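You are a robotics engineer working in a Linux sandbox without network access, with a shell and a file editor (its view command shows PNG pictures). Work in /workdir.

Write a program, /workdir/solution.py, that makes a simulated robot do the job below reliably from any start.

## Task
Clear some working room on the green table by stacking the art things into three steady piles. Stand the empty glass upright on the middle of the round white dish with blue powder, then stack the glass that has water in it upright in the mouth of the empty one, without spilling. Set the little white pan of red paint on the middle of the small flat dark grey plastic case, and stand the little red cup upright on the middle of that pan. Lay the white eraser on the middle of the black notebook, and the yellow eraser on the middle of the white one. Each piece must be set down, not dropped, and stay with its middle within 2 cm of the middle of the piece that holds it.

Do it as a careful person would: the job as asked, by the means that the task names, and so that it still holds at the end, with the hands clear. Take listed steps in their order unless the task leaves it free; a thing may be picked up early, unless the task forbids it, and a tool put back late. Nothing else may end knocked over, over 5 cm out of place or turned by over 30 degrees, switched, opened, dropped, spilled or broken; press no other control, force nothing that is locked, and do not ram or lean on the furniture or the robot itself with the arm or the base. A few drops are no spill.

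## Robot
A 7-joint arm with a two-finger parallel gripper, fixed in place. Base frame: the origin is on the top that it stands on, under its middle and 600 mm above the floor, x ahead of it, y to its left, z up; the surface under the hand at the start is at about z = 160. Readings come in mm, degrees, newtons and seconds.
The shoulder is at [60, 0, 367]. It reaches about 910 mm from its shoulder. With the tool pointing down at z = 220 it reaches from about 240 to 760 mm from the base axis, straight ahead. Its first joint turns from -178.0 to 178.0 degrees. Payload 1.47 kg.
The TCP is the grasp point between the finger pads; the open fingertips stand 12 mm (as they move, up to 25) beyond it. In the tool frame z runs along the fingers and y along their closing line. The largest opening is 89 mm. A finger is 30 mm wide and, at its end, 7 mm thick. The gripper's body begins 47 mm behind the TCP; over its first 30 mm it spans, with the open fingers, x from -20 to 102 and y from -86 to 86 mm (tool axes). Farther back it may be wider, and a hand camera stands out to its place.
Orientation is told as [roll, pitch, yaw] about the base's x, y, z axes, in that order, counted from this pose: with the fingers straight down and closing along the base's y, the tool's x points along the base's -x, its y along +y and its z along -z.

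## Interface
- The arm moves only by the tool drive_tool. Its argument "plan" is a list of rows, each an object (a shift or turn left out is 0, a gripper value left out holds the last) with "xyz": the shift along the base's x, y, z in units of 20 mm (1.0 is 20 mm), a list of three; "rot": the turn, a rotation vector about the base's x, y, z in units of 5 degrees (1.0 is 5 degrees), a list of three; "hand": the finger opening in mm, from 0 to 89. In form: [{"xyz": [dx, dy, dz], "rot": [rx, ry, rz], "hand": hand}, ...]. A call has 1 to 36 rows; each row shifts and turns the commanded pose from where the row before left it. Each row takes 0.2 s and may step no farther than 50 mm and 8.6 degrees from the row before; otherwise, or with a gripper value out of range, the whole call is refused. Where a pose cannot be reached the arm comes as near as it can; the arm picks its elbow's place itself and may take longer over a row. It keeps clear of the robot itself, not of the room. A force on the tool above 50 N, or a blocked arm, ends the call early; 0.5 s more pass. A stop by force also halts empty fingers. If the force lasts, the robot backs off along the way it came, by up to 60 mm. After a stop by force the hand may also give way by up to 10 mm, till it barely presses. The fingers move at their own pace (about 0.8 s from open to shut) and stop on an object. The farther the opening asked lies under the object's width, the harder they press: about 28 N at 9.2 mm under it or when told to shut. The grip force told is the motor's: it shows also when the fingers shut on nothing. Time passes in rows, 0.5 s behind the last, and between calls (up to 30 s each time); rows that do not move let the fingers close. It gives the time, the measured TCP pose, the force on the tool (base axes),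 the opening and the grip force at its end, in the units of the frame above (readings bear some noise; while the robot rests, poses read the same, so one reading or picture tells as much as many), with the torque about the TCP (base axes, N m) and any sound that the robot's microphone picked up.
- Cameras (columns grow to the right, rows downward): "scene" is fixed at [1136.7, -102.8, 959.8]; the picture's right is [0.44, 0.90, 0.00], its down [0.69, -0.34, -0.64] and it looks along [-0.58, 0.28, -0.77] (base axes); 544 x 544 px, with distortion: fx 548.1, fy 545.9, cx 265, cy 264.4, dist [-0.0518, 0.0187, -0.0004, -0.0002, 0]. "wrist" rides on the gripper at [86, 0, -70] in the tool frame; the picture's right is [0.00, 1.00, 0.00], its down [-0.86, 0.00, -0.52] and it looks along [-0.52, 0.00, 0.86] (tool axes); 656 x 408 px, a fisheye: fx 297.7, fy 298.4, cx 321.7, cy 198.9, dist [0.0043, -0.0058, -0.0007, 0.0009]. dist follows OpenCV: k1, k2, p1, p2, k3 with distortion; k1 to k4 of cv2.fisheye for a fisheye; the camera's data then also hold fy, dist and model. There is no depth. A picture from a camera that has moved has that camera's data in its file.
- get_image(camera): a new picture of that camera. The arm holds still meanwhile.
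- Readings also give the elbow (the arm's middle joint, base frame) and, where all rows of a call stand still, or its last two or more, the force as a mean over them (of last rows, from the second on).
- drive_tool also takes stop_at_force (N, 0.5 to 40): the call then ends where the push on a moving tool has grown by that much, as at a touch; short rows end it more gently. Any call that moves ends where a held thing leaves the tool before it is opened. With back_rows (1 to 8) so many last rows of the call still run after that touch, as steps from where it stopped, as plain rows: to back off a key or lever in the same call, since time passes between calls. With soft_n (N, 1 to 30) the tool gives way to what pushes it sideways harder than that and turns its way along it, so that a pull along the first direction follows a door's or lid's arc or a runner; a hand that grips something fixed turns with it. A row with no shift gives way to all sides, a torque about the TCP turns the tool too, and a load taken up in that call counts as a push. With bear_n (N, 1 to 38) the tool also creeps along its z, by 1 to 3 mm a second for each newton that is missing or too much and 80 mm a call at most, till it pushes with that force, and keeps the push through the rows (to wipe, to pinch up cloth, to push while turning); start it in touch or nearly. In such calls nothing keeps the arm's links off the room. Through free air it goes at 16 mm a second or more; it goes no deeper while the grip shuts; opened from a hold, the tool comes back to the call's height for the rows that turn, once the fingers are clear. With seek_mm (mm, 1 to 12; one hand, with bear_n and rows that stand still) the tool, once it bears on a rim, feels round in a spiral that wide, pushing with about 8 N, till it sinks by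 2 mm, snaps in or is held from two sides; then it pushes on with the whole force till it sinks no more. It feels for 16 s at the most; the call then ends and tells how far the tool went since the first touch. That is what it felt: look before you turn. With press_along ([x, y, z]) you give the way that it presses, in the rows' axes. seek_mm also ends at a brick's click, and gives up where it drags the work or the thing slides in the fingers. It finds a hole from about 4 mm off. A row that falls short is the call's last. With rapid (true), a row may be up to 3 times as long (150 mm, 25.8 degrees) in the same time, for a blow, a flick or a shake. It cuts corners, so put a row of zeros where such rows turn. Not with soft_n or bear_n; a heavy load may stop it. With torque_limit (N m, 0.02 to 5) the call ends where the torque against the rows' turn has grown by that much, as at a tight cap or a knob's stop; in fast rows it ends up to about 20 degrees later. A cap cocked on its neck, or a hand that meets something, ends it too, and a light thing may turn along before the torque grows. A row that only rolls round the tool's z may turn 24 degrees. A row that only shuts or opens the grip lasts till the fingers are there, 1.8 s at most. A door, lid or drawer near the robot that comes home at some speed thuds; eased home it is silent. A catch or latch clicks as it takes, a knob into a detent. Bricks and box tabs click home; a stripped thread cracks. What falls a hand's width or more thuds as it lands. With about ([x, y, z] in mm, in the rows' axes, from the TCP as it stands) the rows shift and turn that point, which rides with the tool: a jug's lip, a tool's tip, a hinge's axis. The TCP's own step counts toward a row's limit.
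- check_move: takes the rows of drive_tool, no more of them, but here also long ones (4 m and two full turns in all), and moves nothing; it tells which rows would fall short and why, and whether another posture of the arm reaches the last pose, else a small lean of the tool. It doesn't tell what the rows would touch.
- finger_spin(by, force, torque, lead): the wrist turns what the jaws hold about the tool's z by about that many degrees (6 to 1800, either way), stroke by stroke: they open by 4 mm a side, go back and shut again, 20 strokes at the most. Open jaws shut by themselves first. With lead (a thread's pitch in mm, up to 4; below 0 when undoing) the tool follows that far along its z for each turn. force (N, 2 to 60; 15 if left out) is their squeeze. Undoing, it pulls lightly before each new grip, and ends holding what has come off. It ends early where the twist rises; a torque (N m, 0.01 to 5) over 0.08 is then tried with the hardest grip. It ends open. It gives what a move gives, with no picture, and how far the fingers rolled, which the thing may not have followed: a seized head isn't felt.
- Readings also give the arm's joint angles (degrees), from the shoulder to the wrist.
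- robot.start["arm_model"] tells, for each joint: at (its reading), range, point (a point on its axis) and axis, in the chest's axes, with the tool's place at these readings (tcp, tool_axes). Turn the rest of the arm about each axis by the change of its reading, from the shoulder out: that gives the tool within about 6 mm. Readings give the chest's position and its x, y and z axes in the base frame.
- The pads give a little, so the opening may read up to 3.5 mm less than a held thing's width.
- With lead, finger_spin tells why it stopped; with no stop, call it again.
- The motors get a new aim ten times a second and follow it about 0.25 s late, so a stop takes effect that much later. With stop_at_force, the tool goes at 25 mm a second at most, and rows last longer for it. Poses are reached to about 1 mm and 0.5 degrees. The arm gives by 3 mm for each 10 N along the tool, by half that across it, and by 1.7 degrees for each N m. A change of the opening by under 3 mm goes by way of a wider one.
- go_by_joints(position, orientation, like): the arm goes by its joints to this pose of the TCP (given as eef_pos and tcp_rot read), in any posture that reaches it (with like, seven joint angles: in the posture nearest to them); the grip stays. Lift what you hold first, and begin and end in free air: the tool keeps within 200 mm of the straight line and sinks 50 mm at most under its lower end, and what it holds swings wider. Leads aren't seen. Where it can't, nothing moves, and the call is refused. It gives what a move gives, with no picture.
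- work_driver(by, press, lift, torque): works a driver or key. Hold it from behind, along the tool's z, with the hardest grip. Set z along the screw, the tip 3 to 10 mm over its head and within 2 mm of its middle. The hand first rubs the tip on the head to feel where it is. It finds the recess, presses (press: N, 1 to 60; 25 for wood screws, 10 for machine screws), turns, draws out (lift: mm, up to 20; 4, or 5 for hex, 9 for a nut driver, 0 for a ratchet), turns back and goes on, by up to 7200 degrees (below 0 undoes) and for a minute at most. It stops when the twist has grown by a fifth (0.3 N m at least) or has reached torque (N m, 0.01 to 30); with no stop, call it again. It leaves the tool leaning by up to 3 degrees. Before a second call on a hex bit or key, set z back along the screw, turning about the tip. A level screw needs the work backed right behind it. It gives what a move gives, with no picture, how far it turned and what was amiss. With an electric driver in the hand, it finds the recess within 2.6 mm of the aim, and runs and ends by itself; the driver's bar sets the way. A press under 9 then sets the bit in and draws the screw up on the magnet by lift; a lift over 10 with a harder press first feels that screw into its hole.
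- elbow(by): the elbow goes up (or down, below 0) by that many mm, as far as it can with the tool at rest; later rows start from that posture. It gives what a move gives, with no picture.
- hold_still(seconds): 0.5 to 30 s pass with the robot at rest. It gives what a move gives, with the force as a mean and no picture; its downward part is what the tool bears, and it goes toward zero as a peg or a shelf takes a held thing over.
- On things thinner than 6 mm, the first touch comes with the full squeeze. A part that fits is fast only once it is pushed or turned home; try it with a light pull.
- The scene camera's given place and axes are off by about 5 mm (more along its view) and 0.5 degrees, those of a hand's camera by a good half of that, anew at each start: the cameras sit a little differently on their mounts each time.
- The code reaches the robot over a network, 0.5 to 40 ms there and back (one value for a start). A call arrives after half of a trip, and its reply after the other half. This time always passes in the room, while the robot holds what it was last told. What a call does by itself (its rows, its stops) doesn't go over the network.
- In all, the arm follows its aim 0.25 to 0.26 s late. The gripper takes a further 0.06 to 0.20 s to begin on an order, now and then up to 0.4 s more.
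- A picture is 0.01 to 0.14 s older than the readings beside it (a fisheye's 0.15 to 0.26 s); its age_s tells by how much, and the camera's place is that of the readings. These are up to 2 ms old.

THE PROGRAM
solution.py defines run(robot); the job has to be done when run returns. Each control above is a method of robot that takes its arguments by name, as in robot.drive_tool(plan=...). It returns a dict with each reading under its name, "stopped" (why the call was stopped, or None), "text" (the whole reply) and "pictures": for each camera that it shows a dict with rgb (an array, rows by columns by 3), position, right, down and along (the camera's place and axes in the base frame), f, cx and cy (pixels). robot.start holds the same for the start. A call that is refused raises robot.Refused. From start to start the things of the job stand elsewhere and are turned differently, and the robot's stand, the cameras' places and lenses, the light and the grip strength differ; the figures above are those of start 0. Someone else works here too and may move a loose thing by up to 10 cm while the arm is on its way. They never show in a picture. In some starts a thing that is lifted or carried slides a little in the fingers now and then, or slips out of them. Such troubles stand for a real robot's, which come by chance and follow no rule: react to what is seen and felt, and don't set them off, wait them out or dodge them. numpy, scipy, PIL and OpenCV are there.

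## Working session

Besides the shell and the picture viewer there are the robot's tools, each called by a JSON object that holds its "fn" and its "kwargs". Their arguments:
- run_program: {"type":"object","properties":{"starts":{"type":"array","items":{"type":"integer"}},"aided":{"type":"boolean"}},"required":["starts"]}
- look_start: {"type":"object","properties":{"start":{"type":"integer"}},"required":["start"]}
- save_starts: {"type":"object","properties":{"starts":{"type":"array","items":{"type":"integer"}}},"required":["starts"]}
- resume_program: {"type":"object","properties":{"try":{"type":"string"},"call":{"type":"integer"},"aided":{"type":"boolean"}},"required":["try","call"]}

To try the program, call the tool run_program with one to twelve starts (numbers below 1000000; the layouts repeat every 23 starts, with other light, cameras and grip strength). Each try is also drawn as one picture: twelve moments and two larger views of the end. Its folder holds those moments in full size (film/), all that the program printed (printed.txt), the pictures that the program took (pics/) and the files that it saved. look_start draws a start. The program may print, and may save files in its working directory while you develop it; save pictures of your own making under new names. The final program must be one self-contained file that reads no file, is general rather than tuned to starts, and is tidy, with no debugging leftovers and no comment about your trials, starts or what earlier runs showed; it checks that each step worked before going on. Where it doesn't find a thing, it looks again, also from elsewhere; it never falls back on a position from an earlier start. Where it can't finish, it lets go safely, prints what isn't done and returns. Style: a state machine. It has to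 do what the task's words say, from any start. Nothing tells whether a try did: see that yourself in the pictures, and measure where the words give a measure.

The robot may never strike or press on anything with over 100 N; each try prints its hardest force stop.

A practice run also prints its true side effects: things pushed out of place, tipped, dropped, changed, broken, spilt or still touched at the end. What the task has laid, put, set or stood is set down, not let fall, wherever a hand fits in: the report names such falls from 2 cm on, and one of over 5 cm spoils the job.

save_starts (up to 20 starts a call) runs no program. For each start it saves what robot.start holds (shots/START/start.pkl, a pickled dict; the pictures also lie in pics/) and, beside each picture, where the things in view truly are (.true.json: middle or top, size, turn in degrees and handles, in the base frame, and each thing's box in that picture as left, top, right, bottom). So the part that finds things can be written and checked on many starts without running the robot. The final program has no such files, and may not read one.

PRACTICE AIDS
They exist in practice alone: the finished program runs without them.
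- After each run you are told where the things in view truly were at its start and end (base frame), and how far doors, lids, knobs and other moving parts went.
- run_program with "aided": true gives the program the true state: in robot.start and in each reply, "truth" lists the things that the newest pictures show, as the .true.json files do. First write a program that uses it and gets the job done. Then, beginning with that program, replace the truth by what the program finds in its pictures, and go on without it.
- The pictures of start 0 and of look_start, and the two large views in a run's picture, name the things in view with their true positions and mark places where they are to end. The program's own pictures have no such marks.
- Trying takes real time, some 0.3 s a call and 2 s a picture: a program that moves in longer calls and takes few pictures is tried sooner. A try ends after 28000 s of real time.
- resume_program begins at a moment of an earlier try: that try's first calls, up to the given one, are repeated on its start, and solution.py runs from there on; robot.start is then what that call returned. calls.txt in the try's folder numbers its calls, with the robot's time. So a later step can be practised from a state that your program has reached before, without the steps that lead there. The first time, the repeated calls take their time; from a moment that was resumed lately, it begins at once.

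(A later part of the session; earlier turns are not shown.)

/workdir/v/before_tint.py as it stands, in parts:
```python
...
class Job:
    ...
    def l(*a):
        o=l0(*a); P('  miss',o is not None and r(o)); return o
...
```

View /workdir/runs/036_start1035/film.png

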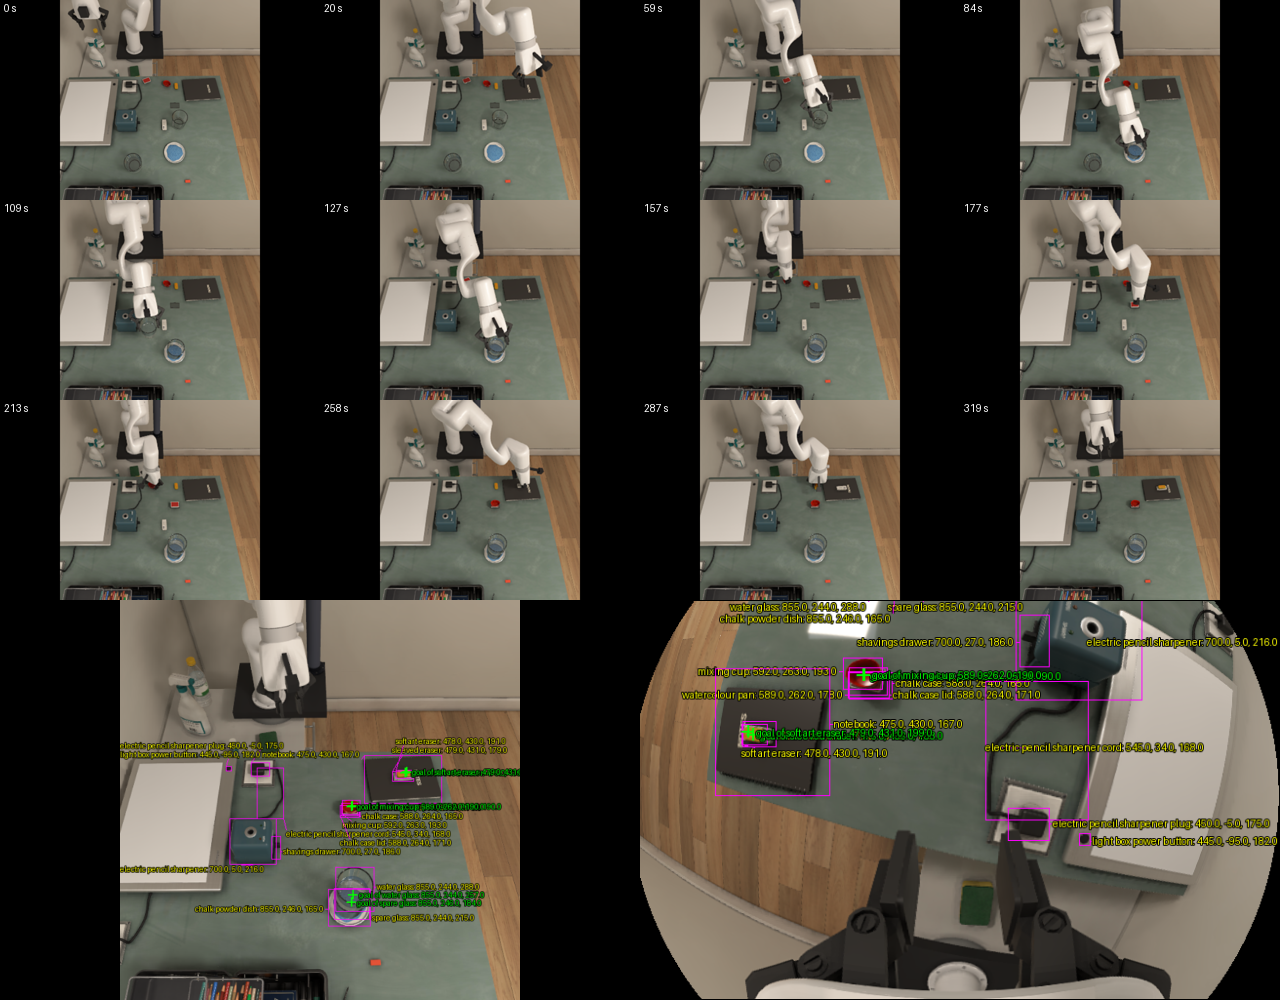

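View /workdir/runs/036_start1041/film.png

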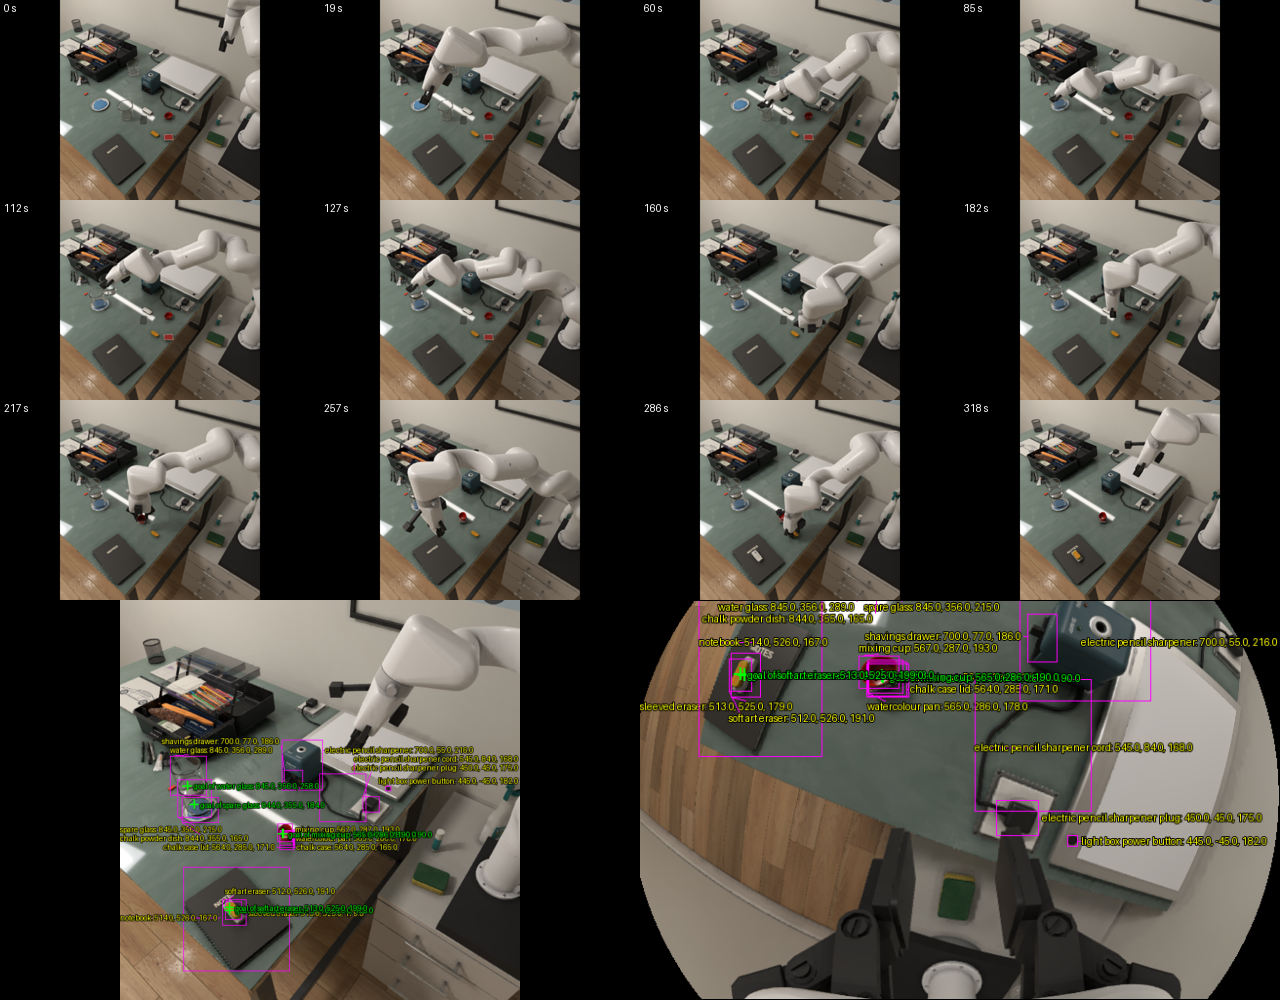

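```bash
cd /workdir && ls runs/036_start1035 runs/036_start1035/film && ls runs/036_start1035/pics | wc -l && head -70 runs/036_start1035/calls.txt | cut -c1-160 | tail -12
```

```text
runs/036_start1035:
calls.txt
film
film.png
pics
printed.txt
solution.py

runs/036_start1035/film:
00_0s.png
01_20s.png
02_59s.png
03_84s.png
04_109s.png
05_127s.png
06_157s.png
07_177s.png
08_213s.png
09_258s.png
10_287s.png
11_319s.png
72
59 143.2 s drive_tool
60 143.2 s get_image
61 148.7 s drive_tool
62 149.6 s drive_tool
63 152.9 s drive_tool
64 155.8 s drive_tool
65 157.0 s drive_tool
66 158.7 s drive_tool
67 166.0 s drive_tool
68 166.0 s get_image
69 168.2 s drive_tool
70 173.8 s drive_tool
```

```bash
cd /workdir && for r in 1035 1041; do echo $r; ls runs/036_start$r/pics/*.png | xargs -n1 basename | tr '\n' ' '; echo; grep get_image runs/036_start$r/calls.txt | awk '{printf "%s@%s ", $1,$2}'; echo; done
```

```text
1035
000_scene.png 000_wrist.png 005_wrist.png 007_wrist.png 009_wrist.png 012_wrist.png 014_wrist.png 017_wrist.png 020_wrist.png 022_wrist.png 025_wrist.png 034_wrist.png 040_wrist.png 043_wrist.png 053_wrist.png 058_wrist.png 060_wrist.png 062_wrist.png 068_wrist.png 074_wrist.png 085_wrist.png 091_wrist.png 093_wrist.png 104_wrist.png 106_wrist.png 115_wrist.png 121_wrist.png 124_wrist.png 133_wrist.png 140_wrist.png 144_wrist.png 152_wrist.png 158_wrist.png 160_wrist.png 162_wrist.png 164_wrist.png 
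4@6.9 6@9.3 8@11.6 10@14.7 12@17.5 14@20.2 16@53.0 18@56.9 20@58.6 27@75.3 32@87.3 34@91.1 42@111.2 46@117.5 48@119.1 50@120.3 55@130.1 60@143.2 68@166.0 73@177.2 75@180.4 84@199.9 86@203.1 94@219.6 99@230.9 102@235.6 110@253.8 116@268.5 119@277.1 126@293.8 131@305.5 133@309.6 135@312.5 137@315.5 
1041
000_scene.png 000_wrist.png 005_wrist.png 007_wrist.png 009_wrist.png 012_wrist.png 014_wrist.png 017_wrist.png 020_wrist.png 022_wrist.png 025_wrist.png 034_wrist.png 040_wrist.png 043_wrist.png 052_wrist.png 057_wrist.png 059_wrist.png 061_wrist.png 067_wrist.png 073_wrist.png 083_wrist.png 085_wrist.png 097_wrist.png 103_wrist.png 105_wrist.png 115_wrist.png 120_wrist.png 123_wrist.png 134_wrist.png 139_wrist.png 143_wrist.png 151_wrist.png 157_wrist.png 159_wrist.png 161_wrist.png 163_wrist.png 
4@6.3 6@8.5 8@10.7 10@13.8 12@16.4 14@19.0 16@53.8 18@58.1 20@59.8 27@75.9 32@88.2 34@93.0 41@112.2 45@118.3 47@120.1 49@121.3 54@130.3 59@141.2 67@159.9 69@163.0 79@182.9 84@194.2 86@197.8 94@217.5 99@228.9 101@237.7 110@256.9 115@270.4 118@277.9 125@293.0 130@304.5 132@308.7 134@311.8 136@314.7 
```

{"fn": "run_program", "kwargs": {"starts": [1048,1049,1050,1051,1052,1053,1054,1055,1056,1057,1058,1059], "aided": false}}

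```text
start 1048: the program ran to its end; ended at 320 s after 131 calls; force stops 0; side effects: none; picture: runs/037_start1048/film.png
truly, at the start (base frame, mm): spare glass middle [695.0, 353.0, 206.0], turned 16.0 degrees; chalk powder dish middle [839.0, 232.0, 165.0], turned -68.0 degrees; water glass middle [936.0, -85.0, 206.0], turned 135.0 degrees; watercolour pan middle [399.0, 122.0, 166.0], turned -86.0 degrees; chalk case middle [543.0, 317.0, 165.0], turned -40.0 degrees; mixing cup middle [727.0, 253.0, 170.0], turned -178.0 degrees; sleeved eraser middle [624.0, 176.0, 166.0], turned 180.0 degrees; notebook middle [517.0, 488.0, 167.0], turned -87.0 degrees; soft art eraser middle [430.0, 228.0, 166.0], turned 180.0 degrees; chalk case lid middle [543.0, 317.0, 171.0], turned to -0.0 degrees (shut 0.0, open 140.0)
truly, at the end (base frame, mm): spare glass middle [840.0, 232.0, 215.0], turned 4.0 degrees; chalk powder dish middle [839.0, 232.0, 165.0], turned -68.0 degrees; water glass middle [840.0, 232.0, 288.0], turned 157.0 degrees; watercolour pan middle [545.0, 315.0, 178.0], turned -39.0 degrees; chalk case middle [543.0, 317.0, 165.0], turned -40.0 degrees; mixing cup middle [548.0, 314.0, 193.0], turned -28.0 degrees; sleeved eraser middle [520.0, 485.0, 179.0], turned -177.0 degrees; notebook middle [517.0, 488.0, 167.0], turned -87.0 degrees; soft art eraser middle [520.0, 485.0, 191.0], turned -177.0 degrees; electric pencil sharpener plug middle [450.0, 45.0, 175.0], turned 180.0 degrees; electric pencil sharpener cord middle [545.0, 84.0, 168.0]; light box power button middle [445.0, -45.0, 182.0], slid to -0.0 (shut 0.0, open 2.0); chalk case lid middle [543.0, 317.0, 171.0], turned to -0.0 degrees (shut 0.0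, open 140.0); electric pencil sharpener middle [700.0, 55.0, 216.0], turned 180.0 degrees; shavings drawer middle [700.0, 77.0, 186.0], turned 180.0 degrees
truly, parts that move: chalk case lid turns from 0 (shut) to 140 (open) degrees: -0 at the start, -0 to -0 on the way, -0 at the end; light box power button slides from 0 (shut) to 2 (open) mm: -0 at the start, -0 to -0 on the way, -0 at the end
The empty glass is on the dish, 0 mm from its middle.
The glass of water is on the empty glass, 1 mm from its middle.
The paint pan is on the grey case, 2 mm from its middle.
The red cup is on the paint pan, 2 mm from its middle.
The white eraser is on the notebook, 2 mm from its middle.
The yellow eraser is on the white eraser, 1 mm from its middle.
All three piles stand.

start 1049: the program ran to its end; ended at 292 s after 127 calls; force stops 0; side effects: none; picture: runs/037_start1049/film.png
truly, at the start (base frame, mm): spare glass middle [584.0, 286.0, 206.0], turned 175.0 degrees; chalk powder dish middle [879.0, 236.0, 165.0], turned 23.0 degrees; water glass middle [720.0, 237.0, 206.0], turned 84.0 degrees; watercolour pan middle [446.0, 203.0, 166.0], turned -151.0 degrees; chalk case middle [556.0, 158.0, 165.0], turned -7.0 degrees; mixing cup middle [482.0, 331.0, 170.0], turned 157.0 degrees; sleeved eraser middle [677.0, 153.0, 166.0], turned 180.0 degrees; notebook middle [506.0, 498.0, 167.0], turned 76.0 degrees; soft art eraser middle [388.0, 287.0, 166.0], turned 180.0 degrees
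truly, at the end (base frame, mm): spare glass middle [881.0, 235.0, 215.0], turned 168.0 degrees; chalk powder dish middle [879.0, 236.0, 165.0], turned 23.0 degrees; water glass middle [881.0, 235.0, 289.0], turned 80.0 degrees; watercolour pan middle [557.0, 157.0, 178.0], turned 174.0 degrees; chalk case middle [556.0, 158.0, 165.0], turned -7.0 degrees; mixing cup middle [557.0, 157.0, 193.0], turned 175.0 degrees; sleeved eraser middle [507.0, 500.0, 179.0], turned -14.0 degrees; notebook middle [506.0, 498.0, 167.0], turned 76.0 degrees; soft art eraser middle [506.0, 500.0, 191.0], turned 165.0 degrees; electric pencil sharpener plug middle [450.0, 45.0, 175.0], turned 180.0 degrees; chalk case lid middle [556.0, 158.0, 171.0], turned to -0.0 degrees (shut 0.0, open 140.0); electric pencil sharpener cord middle [545.0, 84.0, 168.0]; light box power button middle [445.0, -45.0, 182.0], slid to -0.0 (shut 0.0, open 2.0); electric pencil sharpener middle [700.0, 55.0, 216.0], turned 180.0 degrees; shavings drawer middle [700.0, 77.0, 186.0], turned 180.0 degrees
truly, parts that move: chalk case lid turns from 0 (shut) to 140 (open) degrees: -0 at the start, -0 to -0 on the way, -0 at the end; light box power button slides from 0 (shut) to 2 (open) mm: -0 at the start, -0 to -0 on the way, -0 at the end
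The empty glass is on the dish, 2 mm from its middle.
The glass of water is on the empty glass, 0 mm from its middle.
The paint pan is on the grey case, 1 mm from its middle.
The red cup is on the paint pan, 2 mm from its middle.
The white eraser is on the notebook, 1 mm from its middle.
The yellow eraser is on the white eraser, 1 mm from its middle.
All three piles stand.

start 1050: the program ran to its end; ended at 327 s after 128 calls; force stops 0; side effects: none; picture: runs/037_start1050/film.png
truly, at the start (base frame, mm): spare glass middle [784.0, 344.0, 206.0], turned -15.0 degrees; chalk powder dish middle [740.0, 220.0, 165.0], turned 180.0 degrees; water glass middle [951.0, -80.0, 206.0], turned -137.0 degrees; watercolour pan middle [463.0, 290.0, 166.0], turned -165.0 degrees; chalk case middle [566.0, 287.0, 165.0], turned -54.0 degrees; mixing cup middle [402.0, 132.0, 170.0], turned -61.0 degrees; sleeved eraser middle [587.0, 212.0, 166.0], turned 180.0 degrees; notebook middle [495.0, 472.0, 167.0], turned 37.0 degrees; soft art eraser middle [405.0, 243.0, 166.0], turned 180.0 degrees; chalk case lid middle [566.0, 287.0, 171.0], turned to -0.0 degrees (shut 0.0, open 140.0); electric pencil sharpener plug middle [450.0, 45.0, 175.0], turned 180.0 degrees; electric pencil sharpener cord middle [545.0, 84.0, 168.0]
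truly, at the end (base frame, mm): spare glass middle [733.0, 217.0, 215.0], turned -27.0 degrees; chalk powder dish middle [740.0, 220.0, 165.0], turned 180.0 degrees; water glass middle [735.0, 218.0, 290.0], turned -112.0 degrees; watercolour pan middle [565.0, 285.0, 178.0], turned 126.0 degrees; chalk case middle [566.0, 287.0, 165.0], turned -54.0 degrees; mixing cup middle [564.0, 285.0, 193.0], turned -48.0 degrees; sleeved eraser middle [499.0, 474.0, 179.0], turned 126.0 degrees; notebook middle [495.0, 472.0, 167.0], turned 37.0 degrees; soft art eraser middle [500.0, 472.0, 191.0], turned -54.0 degrees; electric pencil sharpener plug middle [450.0, 45.0, 175.0], turned 180.0 degrees; electric pencil sharpener cord middle [545.0, 84.0, 168.0]; light box power button middle [445.0, -45.0, 182.0], slid to -0.0 (shut 0.0, open 2.0); chalk case lid middle [566.0, 287.0, 171.0], turned to -0.0 degrees (shut 0.0, open 140.0); electric pencil sharpener middle [700.0, 55.0, 216.0], turned 180.0 degrees; shavings drawer middle [700.0, 77.0, 186.0], turned 180.0 degrees
truly, parts that move: chalk case lid turns from 0 (shut) to 140 (open) degrees: -0 at the start, -0 to -0 on the way, -0 at the end; light box power button slides from 0 (shut) to 2 (open) mm: -0 at the start, -0 to -0 on the way, -0 at the end
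The empty glass is on the dish, 1 mm from its middle.
The glass of water is on the empty glass, 2 mm from its middle.
The paint pan is on the grey case, 1 mm from its middle.
The red cup is on the paint pan, 3 mm from its middle.
The white eraser is on the notebook, 3 mm from its middle.
The yellow eraser is on the white eraser, 2 mm from its middle.
All three piles stand.

start 1051: the program ran to its end; ended at 302 s after 133 calls; force stops 0; side effects: none; picture: runs/037_start1051/film.png
truly, at the start (base frame, mm): spare glass middle [861.0, 337.0, 206.0], turned -128.0 degrees; chalk powder dish middle [714.0, 255.0, 165.0], turned 2.0 degrees; water glass middle [909.0, 202.0, 206.0], turned -89.0 degrees; watercolour pan middle [444.0, 174.0, 166.0], turned 140.0 degrees; chalk case middle [603.0, 268.0, 165.0], turned 51.0 degrees; mixing cup middle [519.0, 225.0, 170.0], turned 19.0 degrees; sleeved eraser middle [564.0, 151.0, 166.0], turned 180.0 degrees; notebook middle [515.0, 429.0, 167.0], turned -4.0 degrees; soft art eraser middle [471.0, 292.0, 166.0], turned 180.0 degrees; chalk case lid middle [603.0, 268.0, 171.0], turned to -0.0 degrees (shut 0.0, open 140.0); electric pencil sharpener plug middle [450.0, 45.0, 175.0], turned 180.0 degrees; electric pencil sharpener cord middle [545.0, 84.0, 168.0]
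truly, at the end (base frame, mm): spare glass middle [715.0, 255.0, 215.0], turned -130.0 degrees; chalk powder dish middle [714.0, 255.0, 165.0], turned 2.0 degrees; water glass middle [715.0, 255.0, 288.0], turned -81.0 degrees; watercolour pan middle [602.0, 271.0, 178.0], turned -132.0 degrees; chalk case middle [603.0, 268.0, 165.0], turned 51.0 degrees; mixing cup middle [603.0, 272.0, 193.0], turned 49.0 degrees; sleeved eraser middle [518.0, 429.0, 179.0], turned 85.0 degrees; notebook middle [515.0, 429.0, 167.0], turned -4.0 degrees; soft art eraser middle [517.0, 429.0, 191.0], turned 84.0 degrees; electric pencil sharpener plug middle [450.0, 45.0, 175.0], turned 180.0 degrees; electric pencil sharpener cord middle [545.0, 84.0, 168.0]; chalk case lid middle [603.0, 268.0, 171.0], turned to -0.0 degrees (shut 0.0, open 140.0); light box power button middle [445.0, -45.0, 182.0], slid to -0.0 (shut 0.0, open 2.0); electric pencil sharpener middle [700.0, 55.0, 216.0], turned 180.0 degrees; shavings drawer middle [700.0, 77.0, 186.0], turned 180.0 degrees
truly, parts that move: chalk case lid turns from 0 (shut) to 140 (open) degrees: -0 at the start, -0 to -0 on the way, -0 at the end; light box power button slides from 0 (shut) to 2 (open) mm: -0 at the start, -0 to -0 on the way, -0 at the end
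The empty glass is on the dish, 1 mm from its middle.
The glass of water is on the empty glass, 0 mm from its middle.
The paint pan is on the grey case, 3 mm from its middle.
The red cup is on the paint pan, 1 mm from its middle.
The white eraser is on the notebook, 2 mm from its middle.
The yellow eraser is on the white eraser, 0 mm from its middle.
All three piles stand.

start 1052: the program ran to its end; ended at 299 s after 125 calls; force stops 0; side effects: none; picture: runs/037_start1052/film.png
truly, at the start (base frame, mm): spare glass middle [680.0, 310.0, 206.0], turned 180.0 degrees; chalk powder dish middle [833.0, 279.0, 165.0], turned 19.0 degrees; water glass middle [941.0, -142.0, 206.0], turned -164.0 degrees; watercolour pan middle [406.0, 164.0, 166.0], turned 25.0 degrees; chalk case middle [537.0, 215.0, 165.0], turned 177.0 degrees; mixing cup middle [558.0, 153.0, 170.0], turned 35.0 degrees; sleeved eraser middle [641.0, 231.0, 166.0], turned 180.0 degrees; notebook middle [521.0, 421.0, 167.0], turned -8.0 degrees; soft art eraser middle [386.0, 390.0, 166.0], turned 180.0 degrees; electric pencil sharpener plug middle [450.0, -5.0, 175.0], turned 180.0 degrees; light box power button middle [445.0, -95.0, 182.0], slid to -0.0 (shut 0.0, open 2.0); electric pencil sharpener cord middle [545.0, 34.0, 168.0]; electric pencil sharpener middle [700.0, 5.0, 216.0], turned 180.0 degrees; chalk case lid middle [537.0, 215.0, 171.0], turned to -0.0 degrees (shut 0.0, open 140.0); spray bottle trigger middle [142.0, -246.0, 225.0], turned to -0.0 degrees (shut 0.0, open 20.0); shavings drawer middle [700.0, 27.0, 186.0], turned 180.0 degrees
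truly, at the end (base frame, mm): spare glass middle [834.0, 279.0, 215.0], turned 173.0 degrees; chalk powder dish middle [833.0, 279.0, 165.0], turned 19.0 degrees; water glass middle [834.0, 279.0, 288.0], turned -135.0 degrees; watercolour pan middle [536.0, 216.0, 178.0], turned -3.0 degrees; chalk case middle [537.0, 215.0, 165.0], turned 177.0 degrees; mixing cup middle [538.0, 217.0, 193.0], turned 172.0 degrees; sleeved eraser middle [523.0, 422.0, 179.0], turned -99.0 degrees; notebook middle [521.0, 421.0, 167.0], turned -8.0 degrees; soft art eraser middle [523.0, 421.0, 191.0], turned -99.0 degrees; electric pencil sharpener plug middle [450.0, -5.0, 175.0], turned 180.0 degrees; electric pencil sharpener cord middle [545.0, 34.0, 168.0]; chalk case lid middle [537.0, 215.0, 171.0], turned to -0.0 degrees (shut 0.0, open 140.0); light box power button middle [445.0, -95.0, 182.0], slid to -0.0 (shut 0.0, open 2.0); electric pencil sharpener middle [700.0, 5.0, 216.0], turned 180.0 degrees; shavings drawer middle [700.0, 27.0, 186.0], turned 180.0 degrees
truly, parts that move: light box power button slides from 0 (shut) to 2 (open) mm: -0 at the start, -0 to -0 on the way, -0 at the end; chalk case lid turns from 0 (shut) to 140 (open) degrees: -0 at the start, -0 to -0 on the way, -0 at the end; spray bottle trigger turns from 0 (shut) to 20 (open) degrees: -0 at the start, -0 to -0 on the way, -0 at the end
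The empty glass is on the dish, 0 mm from its middle.
The glass of water is on the empty glass, 1 mm from its middle.
The paint pan is on the grey case, 2 mm from its middle.
The red cup is on the paint pan, 1 mm from its middle.
The white eraser is on the notebook, 1 mm from its middle.
The yellow eraser is on the white eraser, 1 mm from its middle.
All three piles stand.

start 1053: the program ran to its end; ended at 281 s after 124 calls; force stops 0; side effects: none; picture: runs/037_start1053/film.png
truly, at the start (base frame, mm): spare glass middle [726.0, 288.0, 206.0], turned 104.0 degrees; chalk powder dish middle [860.0, 310.0, 165.0], turned -79.0 degrees; water glass middle [922.0, -25.0, 206.0], turned -173.0 degrees; watercolour pan middle [499.0, 293.0, 166.0], turned -28.0 degrees; chalk case middle [671.0, 197.0, 165.0], turned 154.0 degrees; mixing cup middle [487.0, 220.0, 170.0], turned 23.0 degrees; sleeved eraser middle [586.0, 181.0, 166.0], turned 180.0 degrees; notebook middle [460.0, 469.0, 167.0], turned 143.0 degrees; soft art eraser middle [420.0, 146.0, 166.0], turned 180.0 degrees
truly, at the end (base frame, mm): spare glass middle [864.0, 308.0, 215.0], turned 103.0 degrees; chalk powder dish middle [860.0, 310.0, 165.0], turned -79.0 degrees; water glass middle [864.0, 308.0, 288.0], turned -150.0 degrees; watercolour pan middle [673.0, 196.0, 178.0], turned -27.0 degrees; chalk case middle [671.0, 197.0, 165.0], turned 154.0 degrees; mixing cup middle [675.0, 196.0, 193.0], turned -28.0 degrees; sleeved eraser middle [457.0, 472.0, 179.0], turned -128.0 degrees; notebook middle [460.0, 469.0, 167.0], turned 143.0 degrees; soft art eraser middle [457.0, 470.0, 191.0], turned -129.0 degrees; electric pencil sharpener plug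 middle [450.0, 45.0, 175.0], turned 180.0 degrees; electric pencil sharpener cord middle [545.0, 84.0, 168.0]; light box power button middle [445.0, -45.0, 182.0], slid to -0.0 (shut 0.0, open 2.0); electric pencil sharpener middle [700.0, 55.0, 216.0], turned 180.0 degrees; chalk case lid middle [671.0, 197.0, 171.0], turned to -0.0 degrees (shut 0.0, open 140.0); shavings drawer middle [700.0, 77.0, 186.0], turned 180.0 degrees
truly, parts that move: light box power button slides from 0 (shut) to 2 (open) mm: -0 at the start, -0 to -0 on the way, -0 at the end; chalk case lid turns from 0 (shut) to 140 (open) degrees: -0 at the start, -0 to -0 on the way, -0 at the end
The empty glass is on the dish, 0 mm from its middle.
The glass of water is on the empty glass, 1 mm from its middle.
The paint pan is on the grey case, 1 mm from its middle.
The red cup is on the paint pan, 1 mm from its middle.
The white eraser is on the notebook, 0 mm from its middle.
The yellow eraser is on the white eraser, 2 mm from its middle.
All three piles stand.

start 1054: the program ran to its end; ended at 295 s after 128 calls; force stops 0; side effects: none; picture: runs/037_start1054/film.png
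truly, at the start (base frame, mm): spare glass middle [713.0, 346.0, 206.0], turned -24.0 degrees; chalk powder dish middle [811.0, 214.0, 165.0], turned 73.0 degrees; water glass middle [906.0, 49.0, 206.0], turned -82.0 degrees; watercolour pan middle [417.0, 133.0, 166.0], turned -161.0 degrees; chalk case middle [579.0, 276.0, 165.0], turned -136.0 degrees; mixing cup middle [508.0, 287.0, 170.0], turned 66.0 degrees; sleeved eraser middle [619.0, 149.0, 166.0], turned 180.0 degrees; notebook middle [472.0, 452.0, 167.0], turned -92.0 degrees; soft art eraser middle [597.0, 338.0, 166.0], turned 180.0 degrees
truly, at the end (base frame, mm): spare glass middle [813.0, 213.0, 215.0], turned -36.0 degrees; chalk powder dish middle [811.0, 214.0, 165.0], turned 73.0 degrees; water glass middle [813.0, 213.0, 289.0], turned -70.0 degrees; watercolour pan middle [579.0, 274.0, 178.0], turned 45.0 degrees; chalk case middle [579.0, 276.0, 165.0], turned -136.0 degrees; mixing cup middle [582.0, 271.0, 193.0], turned 45.0 degrees; sleeved eraser middle [473.0, 450.0, 179.0], turned 178.0 degrees; notebook middle [472.0, 452.0, 167.0], turned -92.0 degrees; soft art eraser middle [476.0, 449.0, 191.0], turned 177.0 degrees; electric pencil sharpener plug middle [450.0, 45.0, 175.0], turned 180.0 degrees; electric pencil sharpener cord middle [545.0, 84.0, 168.0]; light box power button middle [445.0, -45.0, 182.0], slid to -0.0 (shut 0.0, open 2.0); chalk case lid middle [579.0, 276.0, 171.0], turned to -0.0 degrees (shut 0.0, open 140.0); electric pencil sharpener middle [700.0, 55.0, 216.0], turned 180.0 degrees; shavings drawer middle [700.0, 77.0, 186.0], turned 180.0 degrees
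truly, parts that move: light box power button slides from 0 (shut) to 2 (open) mm: -0 at the start, -0 to -0 on the way, -0 at the end; chalk case lid turns from 0 (shut) to 140 (open) degrees: -0 at the start, -0 to -0 on the way, -0 at the end
The empty glass is on the dish, 1 mm from its middle.
The glass of water is on the empty glass, 0 mm from its middle.
The paint pan is on the grey case, 1 mm from its middle.
The red cup is on the paint pan, 2 mm from its middle.
The white eraser is on the notebook, 1 mm from its middle.
The yellow eraser is on the white eraser, 1 mm from its middle.
All three piles stand.

start 1055: the program ran to its end; ended at 320 s after 138 calls; force stops 0; side effects: none; picture: runs/037_start1055/film.png
truly, at the start (base frame, mm): spare glass middle [680.0, 360.0, 206.0], turned 180.0 degrees; chalk powder dish middle [819.0, 274.0, 165.0], turned -123.0 degrees; water glass middle [913.0, -42.0, 206.0], turned 111.0 degrees; watercolour pan middle [607.0, 268.0, 166.0], turned -150.0 degrees; chalk case middle [540.0, 300.0, 165.0], turned 180.0 degrees; mixing cup middle [530.0, 173.0, 170.0], turned -21.0 degrees; sleeved eraser middle [754.0, 149.0, 166.0], turned 180.0 degrees; notebook middle [555.0, 528.0, 167.0], turned 179.0 degrees; soft art eraser middle [388.0, 121.0, 166.0], turned 180.0 degrees; chalk case lid middle [540.0, 300.0, 171.0], turned to -0.0 degrees (shut 0.0, open 140.0)
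truly, at the end (base frame, mm): spare glass middle [817.0, 272.0, 215.0], turned 170.0 degrees; chalk powder dish middle [819.0, 274.0, 165.0], turned -123.0 degrees; water glass middle [817.0, 272.0, 288.0], turned 135.0 degrees; watercolour pan middle [541.0, 300.0, 178.0], turned -180.0 degrees; chalk case middle [540.0, 300.0, 165.0], turned 180.0 degrees; mixing cup middle [542.0, 301.0, 193.0], turned 3.0 degrees; sleeved eraser middle [553.0, 527.0, 179.0], turned -106.0 degrees; notebook middle [555.0, 528.0, 167.0], turned 179.0 degrees; soft art eraser middle [552.0, 527.0, 191.0], turned 75.0 degrees; electric pencil sharpener plug middle [450.0, 45.0, 175.0], turned 180.0 degrees; electric pencil sharpener cord middle [545.0, 84.0, 168.0]; light box power button middle [445.0, -45.0, 182.0], slid to -0.0 (shut 0.0, open 2.0); chalk case lid middle [540.0, 300.0, 171.0], turned to -0.0 degrees (shut 0.0, open 140.0); electric pencil sharpener middle [700.0, 55.0, 216.0], turned 180.0 degrees; shavings drawer middle [700.0, 77.0, 186.0], turned 180.0 degrees
truly, parts that move: chalk case lid turns from 0 (shut) to 140 (open) degrees: -0 at the start, -0 to -0 on the way, -0 at the end; light box power button slides from 0 (shut) to 2 (open) mm: -0 at the start, -0 to -0 on the way, -0 at the end
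The empty glass is on the dish, 1 mm from its middle.
The glass of water is on the empty glass, 1 mm from its middle.
TAKE: the fingers did not close on the paint pan
The paint pan is on the grey case, 1 mm from its middle.
The red cup is on the paint pan, 2 mm from its middle.
The white eraser is on the notebook, 2 mm from its middle.
The yellow eraser is on the white eraser, 1 mm from its middle.
All three piles stand.

start 1056: the program ran to its end; ended at 295 s after 131 calls; force stops 0; side effects: none; picture: runs/037_start1056/film.png
truly, at the start (base frame, mm): spare glass middle [680.0, 310.0, 206.0], turned 180.0 degrees; chalk powder dish middle [817.0, 272.0, 165.0], turned 115.0 degrees; water glass middle [809.0, 79.0, 206.0], turned -3.0 degrees; watercolour pan middle [456.0, 261.0, 166.0], turned 20.0 degrees; chalk case middle [595.0, 266.0, 165.0], turned 146.0 degrees; mixing cup middle [570.0, 124.0, 170.0], turned -146.0 degrees; sleeved eraser middle [604.0, 207.0, 166.0], turned 180.0 degrees; notebook middle [598.0, 492.0, 167.0], turned 95.0 degrees; soft art eraser middle [520.0, 279.0, 166.0], turned 180.0 degrees; electric pencil sharpener plug middle [450.0, -5.0, 175.0], turned 180.0 degrees; light box power button middle [445.0, -95.0, 182.0], slid to -0.0 (shut 0.0, open 2.0); electric pencil sharpener cord middle [545.0, 34.0, 168.0]
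truly, at the end (base frame, mm): spare glass middle [817.0, 270.0, 215.0], turned 174.0 degrees; chalk powder dish middle [817.0, 272.0, 165.0], turned 115.0 degrees; water glass middle [817.0, 270.0, 288.0], turned 16.0 degrees; watercolour pan middle [595.0, 265.0, 178.0], turned -33.0 degrees; chalk case middle [595.0, 266.0, 165.0], turned 146.0 degrees; mixing cup middle [598.0, 264.0, 193.0], turned 148.0 degrees; sleeved eraser middle [597.0, 496.0, 179.0], turned -174.0 degrees; notebook middle [598.0, 492.0, 167.0], turned 95.0 degrees; soft art eraser middle [598.0, 494.0, 191.0], turned -174.0 degrees; electric pencil sharpener plug middle [450.0, -5.0, 175.0], turned 180.0 degrees; electric pencil sharpener cord middle [545.0, 34.0, 168.0]; chalk case lid middle [595.0, 266.0, 171.0], turned to -0.0 degrees (shut 0.0, open 140.0); electric pencil sharpener middle [700.0, 5.0, 216.0], turned 180.0 degrees; light box power button middle [445.0, -95.0, 182.0], slid to -0.0 (shut 0.0, open 2.0); shavings drawer middle [700.0, 27.0, 186.0], turned 180.0 degrees
truly, parts that move: light box power button slides from 0 (shut) to 2 (open) mm: -0 at the start, -0 to -0 on the way, -0 at the end; chalk case lid turns from 0 (shut) to 140 (open) degrees: -0 at the start, -0 to -0 on the way, -0 at the end
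The empty glass is on the dish, 1 mm from its middle.
The glass of water is on the empty glass, 1 mm from its middle.
The paint pan is on the grey case, 1 mm from its middle.
The red cup is on the paint pan, 1 mm from its middle.
The white eraser is on the notebook, 1 mm from its middle.
The yellow eraser is on the white eraser, 2 mm from its middle.
All three piles stand.

start 1057: the program ran to its end; ended at 305 s after 128 calls; force stops 0; side effects: none; picture: runs/037_start1057/film.png
truly, at the start (base frame, mm): spare glass middle [753.0, 292.0, 206.0], turned -21.0 degrees; chalk powder dish middle [881.0, 187.0, 165.0], turned 11.0 degrees; water glass middle [846.0, 23.0, 206.0], turned 153.0 degrees; watercolour pan middle [489.0, 241.0, 166.0], turned 178.0 degrees; chalk case middle [566.0, 252.0, 165.0], turned 107.0 degrees; mixing cup middle [397.0, 174.0, 170.0], turned 139.0 degrees; sleeved eraser middle [638.0, 192.0, 166.0], turned 180.0 degrees; notebook middle [519.0, 460.0, 167.0], turned 9.0 degrees; soft art eraser middle [530.0, 109.0, 166.0], turned 180.0 degrees; chalk case lid middle [566.0, 252.0, 171.0], turned to -0.0 degrees (shut 0.0, open 140.0)
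truly, at the end (base frame, mm): spare glass middle [881.0, 189.0, 215.0], turned -31.0 degrees; chalk powder dish middle [881.0, 187.0, 165.0], turned 11.0 degrees; water glass middle [881.0, 189.0, 288.0], turned 150.0 degrees; watercolour pan middle [566.0, 252.0, 178.0], turned -75.0 degrees; chalk case middle [566.0, 252.0, 165.0], turned 107.0 degrees; mixing cup middle [567.0, 252.0, 193.0], turned -71.0 degrees; sleeved eraser middle [519.0, 462.0, 179.0], turned -81.0 degrees; notebook middle [519.0, 460.0, 167.0], turned 9.0 degrees; soft art eraser middle [517.0, 460.0, 191.0], turned 99.0 degrees; electric pencil sharpener plug middle [450.0, -5.0, 175.0], turned 180.0 degrees; electric pencil sharpener cord middle [545.0, 34.0, 168.0]; chalk case lid middle [566.0, 252.0, 171.0], turned to -0.0 degrees (shut 0.0, open 140.0); light box power button middle [445.0, -95.0, 182.0], slid to -0.0 (shut 0.0, open 2.0); electric pencil sharpener middle [700.0, 5.0, 216.0], turned 180.0 degrees; shavings drawer middle [700.0, 27.0, 186.0], turned 180.0 degrees
truly, parts that move: chalk case lid turns from 0 (shut) to 140 (open) degrees: -0 at the start, -0 to -0 on the way, -0 at the end; light box power button slides from 0 (shut) to 2 (open) mm: -0 at the start, -0 to -0 on the way, -0 at the end
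The empty glass is on the dish, 0 mm from its middle.
The glass of water is on the empty glass, 1 mm from its middle.
The paint pan is on the grey case, 1 mm from its middle.
The red cup is on the paint pan, 3 mm from its middle.
The white eraser is on the notebook, 2 mm from its middle.
The yellow eraser is on the white eraser, 2 mm from its middle.
All three piles stand.

start 1058: the program ran to its end; ended at 292 s after 126 calls; force stops 0; side effects: none; picture: runs/037_start1058/film.png
truly, at the start (base frame, mm): spare glass middle [699.0, 276.0, 206.0], turned -2.0 degrees; chalk powder dish middle [855.0, 246.0, 165.0], turned -170.0 degrees; water glass middle [916.0, 50.0, 206.0], turned -99.0 degrees; watercolour pan middle [409.0, 100.0, 166.0], turned -66.0 degrees; chalk case middle [588.0, 264.0, 165.0], turned -91.0 degrees; mixing cup middle [440.0, 224.0, 170.0], turned -125.0 degrees; sleeved eraser middle [706.0, 200.0, 166.0], turned 180.0 degrees; notebook middle [475.0, 430.0, 167.0], turned 3.0 degrees; soft art eraser middle [453.0, 281.0, 166.0], turned 180.0 degrees; chalk case lid middle [588.0, 264.0, 171.0], turned to -0.0 degrees (shut 0.0, open 140.0); electric pencil sharpener plug middle [450.0, -5.0, 175.0], turned 180.0 degrees; electric pencil sharpener cord middle [545.0, 34.0, 168.0]
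truly, at the end (base frame, mm): spare glass middle [857.0, 246.0, 215.0], turned -8.0 degrees; chalk powder dish middle [855.0, 246.0, 165.0], turned -170.0 degrees; water glass middle [857.0, 246.0, 288.0], turned -86.0 degrees; watercolour pan middle [589.0, 265.0, 178.0], turned 90.0 degrees; chalk case middle [588.0, 264.0, 165.0], turned -91.0 degrees; mixing cup middle [590.0, 267.0, 193.0], turned -89.0 degrees; sleeved eraser middle [476.0, 432.0, 179.0], turned -87.0 degrees; notebook middle [475.0, 430.0, 167.0], turned 3.0 degrees; soft art eraser middle [477.0, 430.0, 191.0], turned -87.0 degrees; electric pencil sharpener plug middle [450.0, -5.0, 175.0], turned 180.0 degrees; electric pencil sharpener cord middle [545.0, 34.0, 168.0]; light box power button middle [445.0, -95.0, 182.0], slid to -0.0 (shut 0.0, open 2.0); chalk case lid middle [588.0, 264.0, 171.0], turned to -0.0 degrees (shut 0.0, open 140.0); electric pencil sharpener middle [700.0, 5.0, 216.0], turned 180.0 degrees; shavings drawer middle [700.0, 27.0, 186.0], turned 180.0 degrees
truly, parts that move: chalk case lid turns from 0 (shut) to 140 (open) degrees: -0 at the start, -0 to -0 on the way, -0 at the end; light box power button slides from 0 (shut) to 2 (open) mm: -0 at the start, -0 to -0 on the way, -0 at the end
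The empty glass is on the dish, 1 mm from its middle.
The glass of water is on the empty glass, 0 mm from its middle.
The paint pan is on the grey case, 1 mm from its middle.
The red cup is on the paint pan, 1 mm from its middle.
The white eraser is on the notebook, 1 mm from its middle.
The yellow eraser is on the white eraser, 1 mm from its middle.
All three piles stand.

start 1059: the program ran to its end; ended at 318 s after 131 calls; force stops 0; side effects: none; picture: runs/037_start1059/film.png
truly, at the start (base frame, mm): spare glass middle [880.0, 271.0, 206.0], turned 162.0 degrees; chalk powder dish middle [740.0, 170.0, 165.0], turned -180.0 degrees; water glass middle [908.0, 113.0, 206.0], turned -135.0 degrees; watercolour pan middle [469.0, 100.0, 166.0], turned -40.0 degrees; chalk case middle [646.0, 125.0, 165.0], turned 15.0 degrees; mixing cup middle [499.0, 183.0, 170.0], turned 107.0 degrees; sleeved eraser middle [666.0, 245.0, 166.0], turned -180.0 degrees; notebook middle [461.0, 399.0, 167.0], turned 66.0 degrees; soft art eraser middle [404.0, 54.0, 167.0], turned -180.0 degrees; light box power button middle [445.0, -95.0, 182.0], slid to -0.0 (shut 0.0, open 2.0); electric pencil sharpener plug middle [450.0, -5.0, 175.0], turned -180.0 degrees; electric pencil sharpener cord middle [545.0, 34.0, 168.0]; electric pencil sharpener middle [700.0, 5.0, 216.0], turned -180.0 degrees; light box middle [610.0, -235.0, 171.0], turned -180.0 degrees; shavings drawer middle [700.0, 28.0, 186.0], turned 180.0 degrees; chalk case lid middle [646.0, 125.0, 171.0], turned to -0.0 degrees (shut 0.0, open 140.0)
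truly, at the end (base frame, mm): spare glass middle [740.0, 171.0, 215.0], turned 157.0 degrees; chalk powder dish middle [740.0, 170.0, 165.0], turned -180.0 degrees; water glass middle [740.0, 171.0, 289.0], turned -129.0 degrees; watercolour pan middle [649.0, 124.0, 178.0], turned 60.0 degrees; chalk case middle [646.0, 125.0, 165.0], turned 15.0 degrees; mixing cup middle [650.0, 122.0, 193.0], turned -112.0 degrees; sleeved eraser middle [464.0, 402.0, 179.0], turned 155.0 degrees; notebook middle [461.0, 399.0, 167.0], turned 66.0 degrees; soft art eraser middle [464.0, 399.0, 191.0], turned 154.0 degrees; electric pencil sharpener plug middle [450.0, -5.0, 175.0], turned -180.0 degrees; electric pencil sharpener cord middle [545.0, 34.0, 168.0]; chalk case lid middle [646.0, 125.0, 171.0], turned to -0.0 degrees (shut 0.0, open 140.0); light box power button middle [445.0, -95.0, 182.0], slid to -0.0 (shut 0.0, open 2.0); electric pencil sharpener middle [700.0, 5.0, 216.0], turned -180.0 degrees; shavings drawer middle [700.0, 28.0, 186.0], turned 180.0 degrees
truly, parts that move: light box power button slides from 0 (shut) to 2 (open) mm: -0 at the start, -0 to -0 on the way, -0 at the end; chalk case lid turns from 0 (shut) to 140 (open) degrees: -0 at the start, -0 to -0 on the way, -0 at the end
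The empty glass is on the dish, 1 mm from its middle.
The glass of water is on the empty glass, 1 mm from its middle.
The paint pan is on the grey case, 2 mm from its middle.
The red cup is on the paint pan, 2 mm from its middle.
The white eraser is on the notebook, 2 mm from its middle.
The yellow eraser is on the white eraser, 1 mm from its middle.
All three piles stand.
```

```bash
cd /workdir && cat > /tmp/m.py <<'E'
import glob, cv2, numpy as np
def pics(r):
    p=sorted(glob.glob(f'runs/{r}/pics/*_wrist.png'))[1:]
    t=[l.split()[1] for l in open(f'runs/{r}/calls.txt') if 'get_image' in l]
    return list(zip(t,p))
def row(r,idx):
    P=pics(r); out=[]
    for i in idx:
        im=cv2.resize(cv2.imread(P[i][1]),(492,306))
        cv2.putText(im,f'{r[-4:]} t={P[i][0]}',(120,22),0,0.7,(0,255,255),2); out.append(im)
    return np.hstack(out)
for r in ('036_start1035','036_start1041','037_start1055','037_start1050'):
    print(r,[(i,t) for i,(t,_) in enumerate(pics(r))][14:26])
cv2.imwrite('/tmp/empty_grips.png',np.vstack([row('036_start1035',[20,21,22]),row('036_start1041',[17,18,19]),row('037_start1055',[17,18,19])]))
E
python3 /tmp/m.py; sed -n 50,62p runs/037_start1050/calls.txt
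```

```text
036_start1035 [(14, '119.1'), (15, '120.3'), (16, '130.1'), (17, '143.2'), (18, '166.0'), (19, '177.2'), (20, '180.4'), (21, '199.9'), (22, '203.1'), (23, '219.6'), (24, '230.9'), (25, '235.6')]
036_start1041 [(14, '120.1'), (15, '121.3'), (16, '130.3'), (17, '141.2'), (18, '159.9'), (19, '163.0'), (20, '182.9'), (21, '194.2'), (22, '197.8'), (23, '217.5'), (24, '228.9'), (25, '237.7')]
037_start1055 [(14, '123.4'), (15, '124.5'), (16, '138.3'), (17, '148.7'), (18, '164.2'), (19, '166.3'), (20, '180.0'), (21, '192.2'), (22, '196.8'), (23, '215.6'), (24, '227.2'), (25, '235.2')]
037_start1050 [(14, '133.9'), (15, '135.1'), (16, '160.9'), (17, '171.6'), (18, '187.3'), (19, '198.8'), (20, '204.3'), (21, '224.9'), (22, '235.9'), (23, '245.6'), (24, '264.9'), (25, '278.9')]
50 135.1 s get_image
51 136.3 s drive_tool
52 140.0 s drive_tool
53 156.9 s drive_tool
54 158.6 s drive_tool
55 160.7 s drive_tool
56 160.9 s get_image
57 163.0 s drive_tool
58 166.7 s drive_tool
59 169.6 s drive_tool
60 171.6 s drive_tool
61 171.6 s get_image
62 173.7 s drive_tool
```

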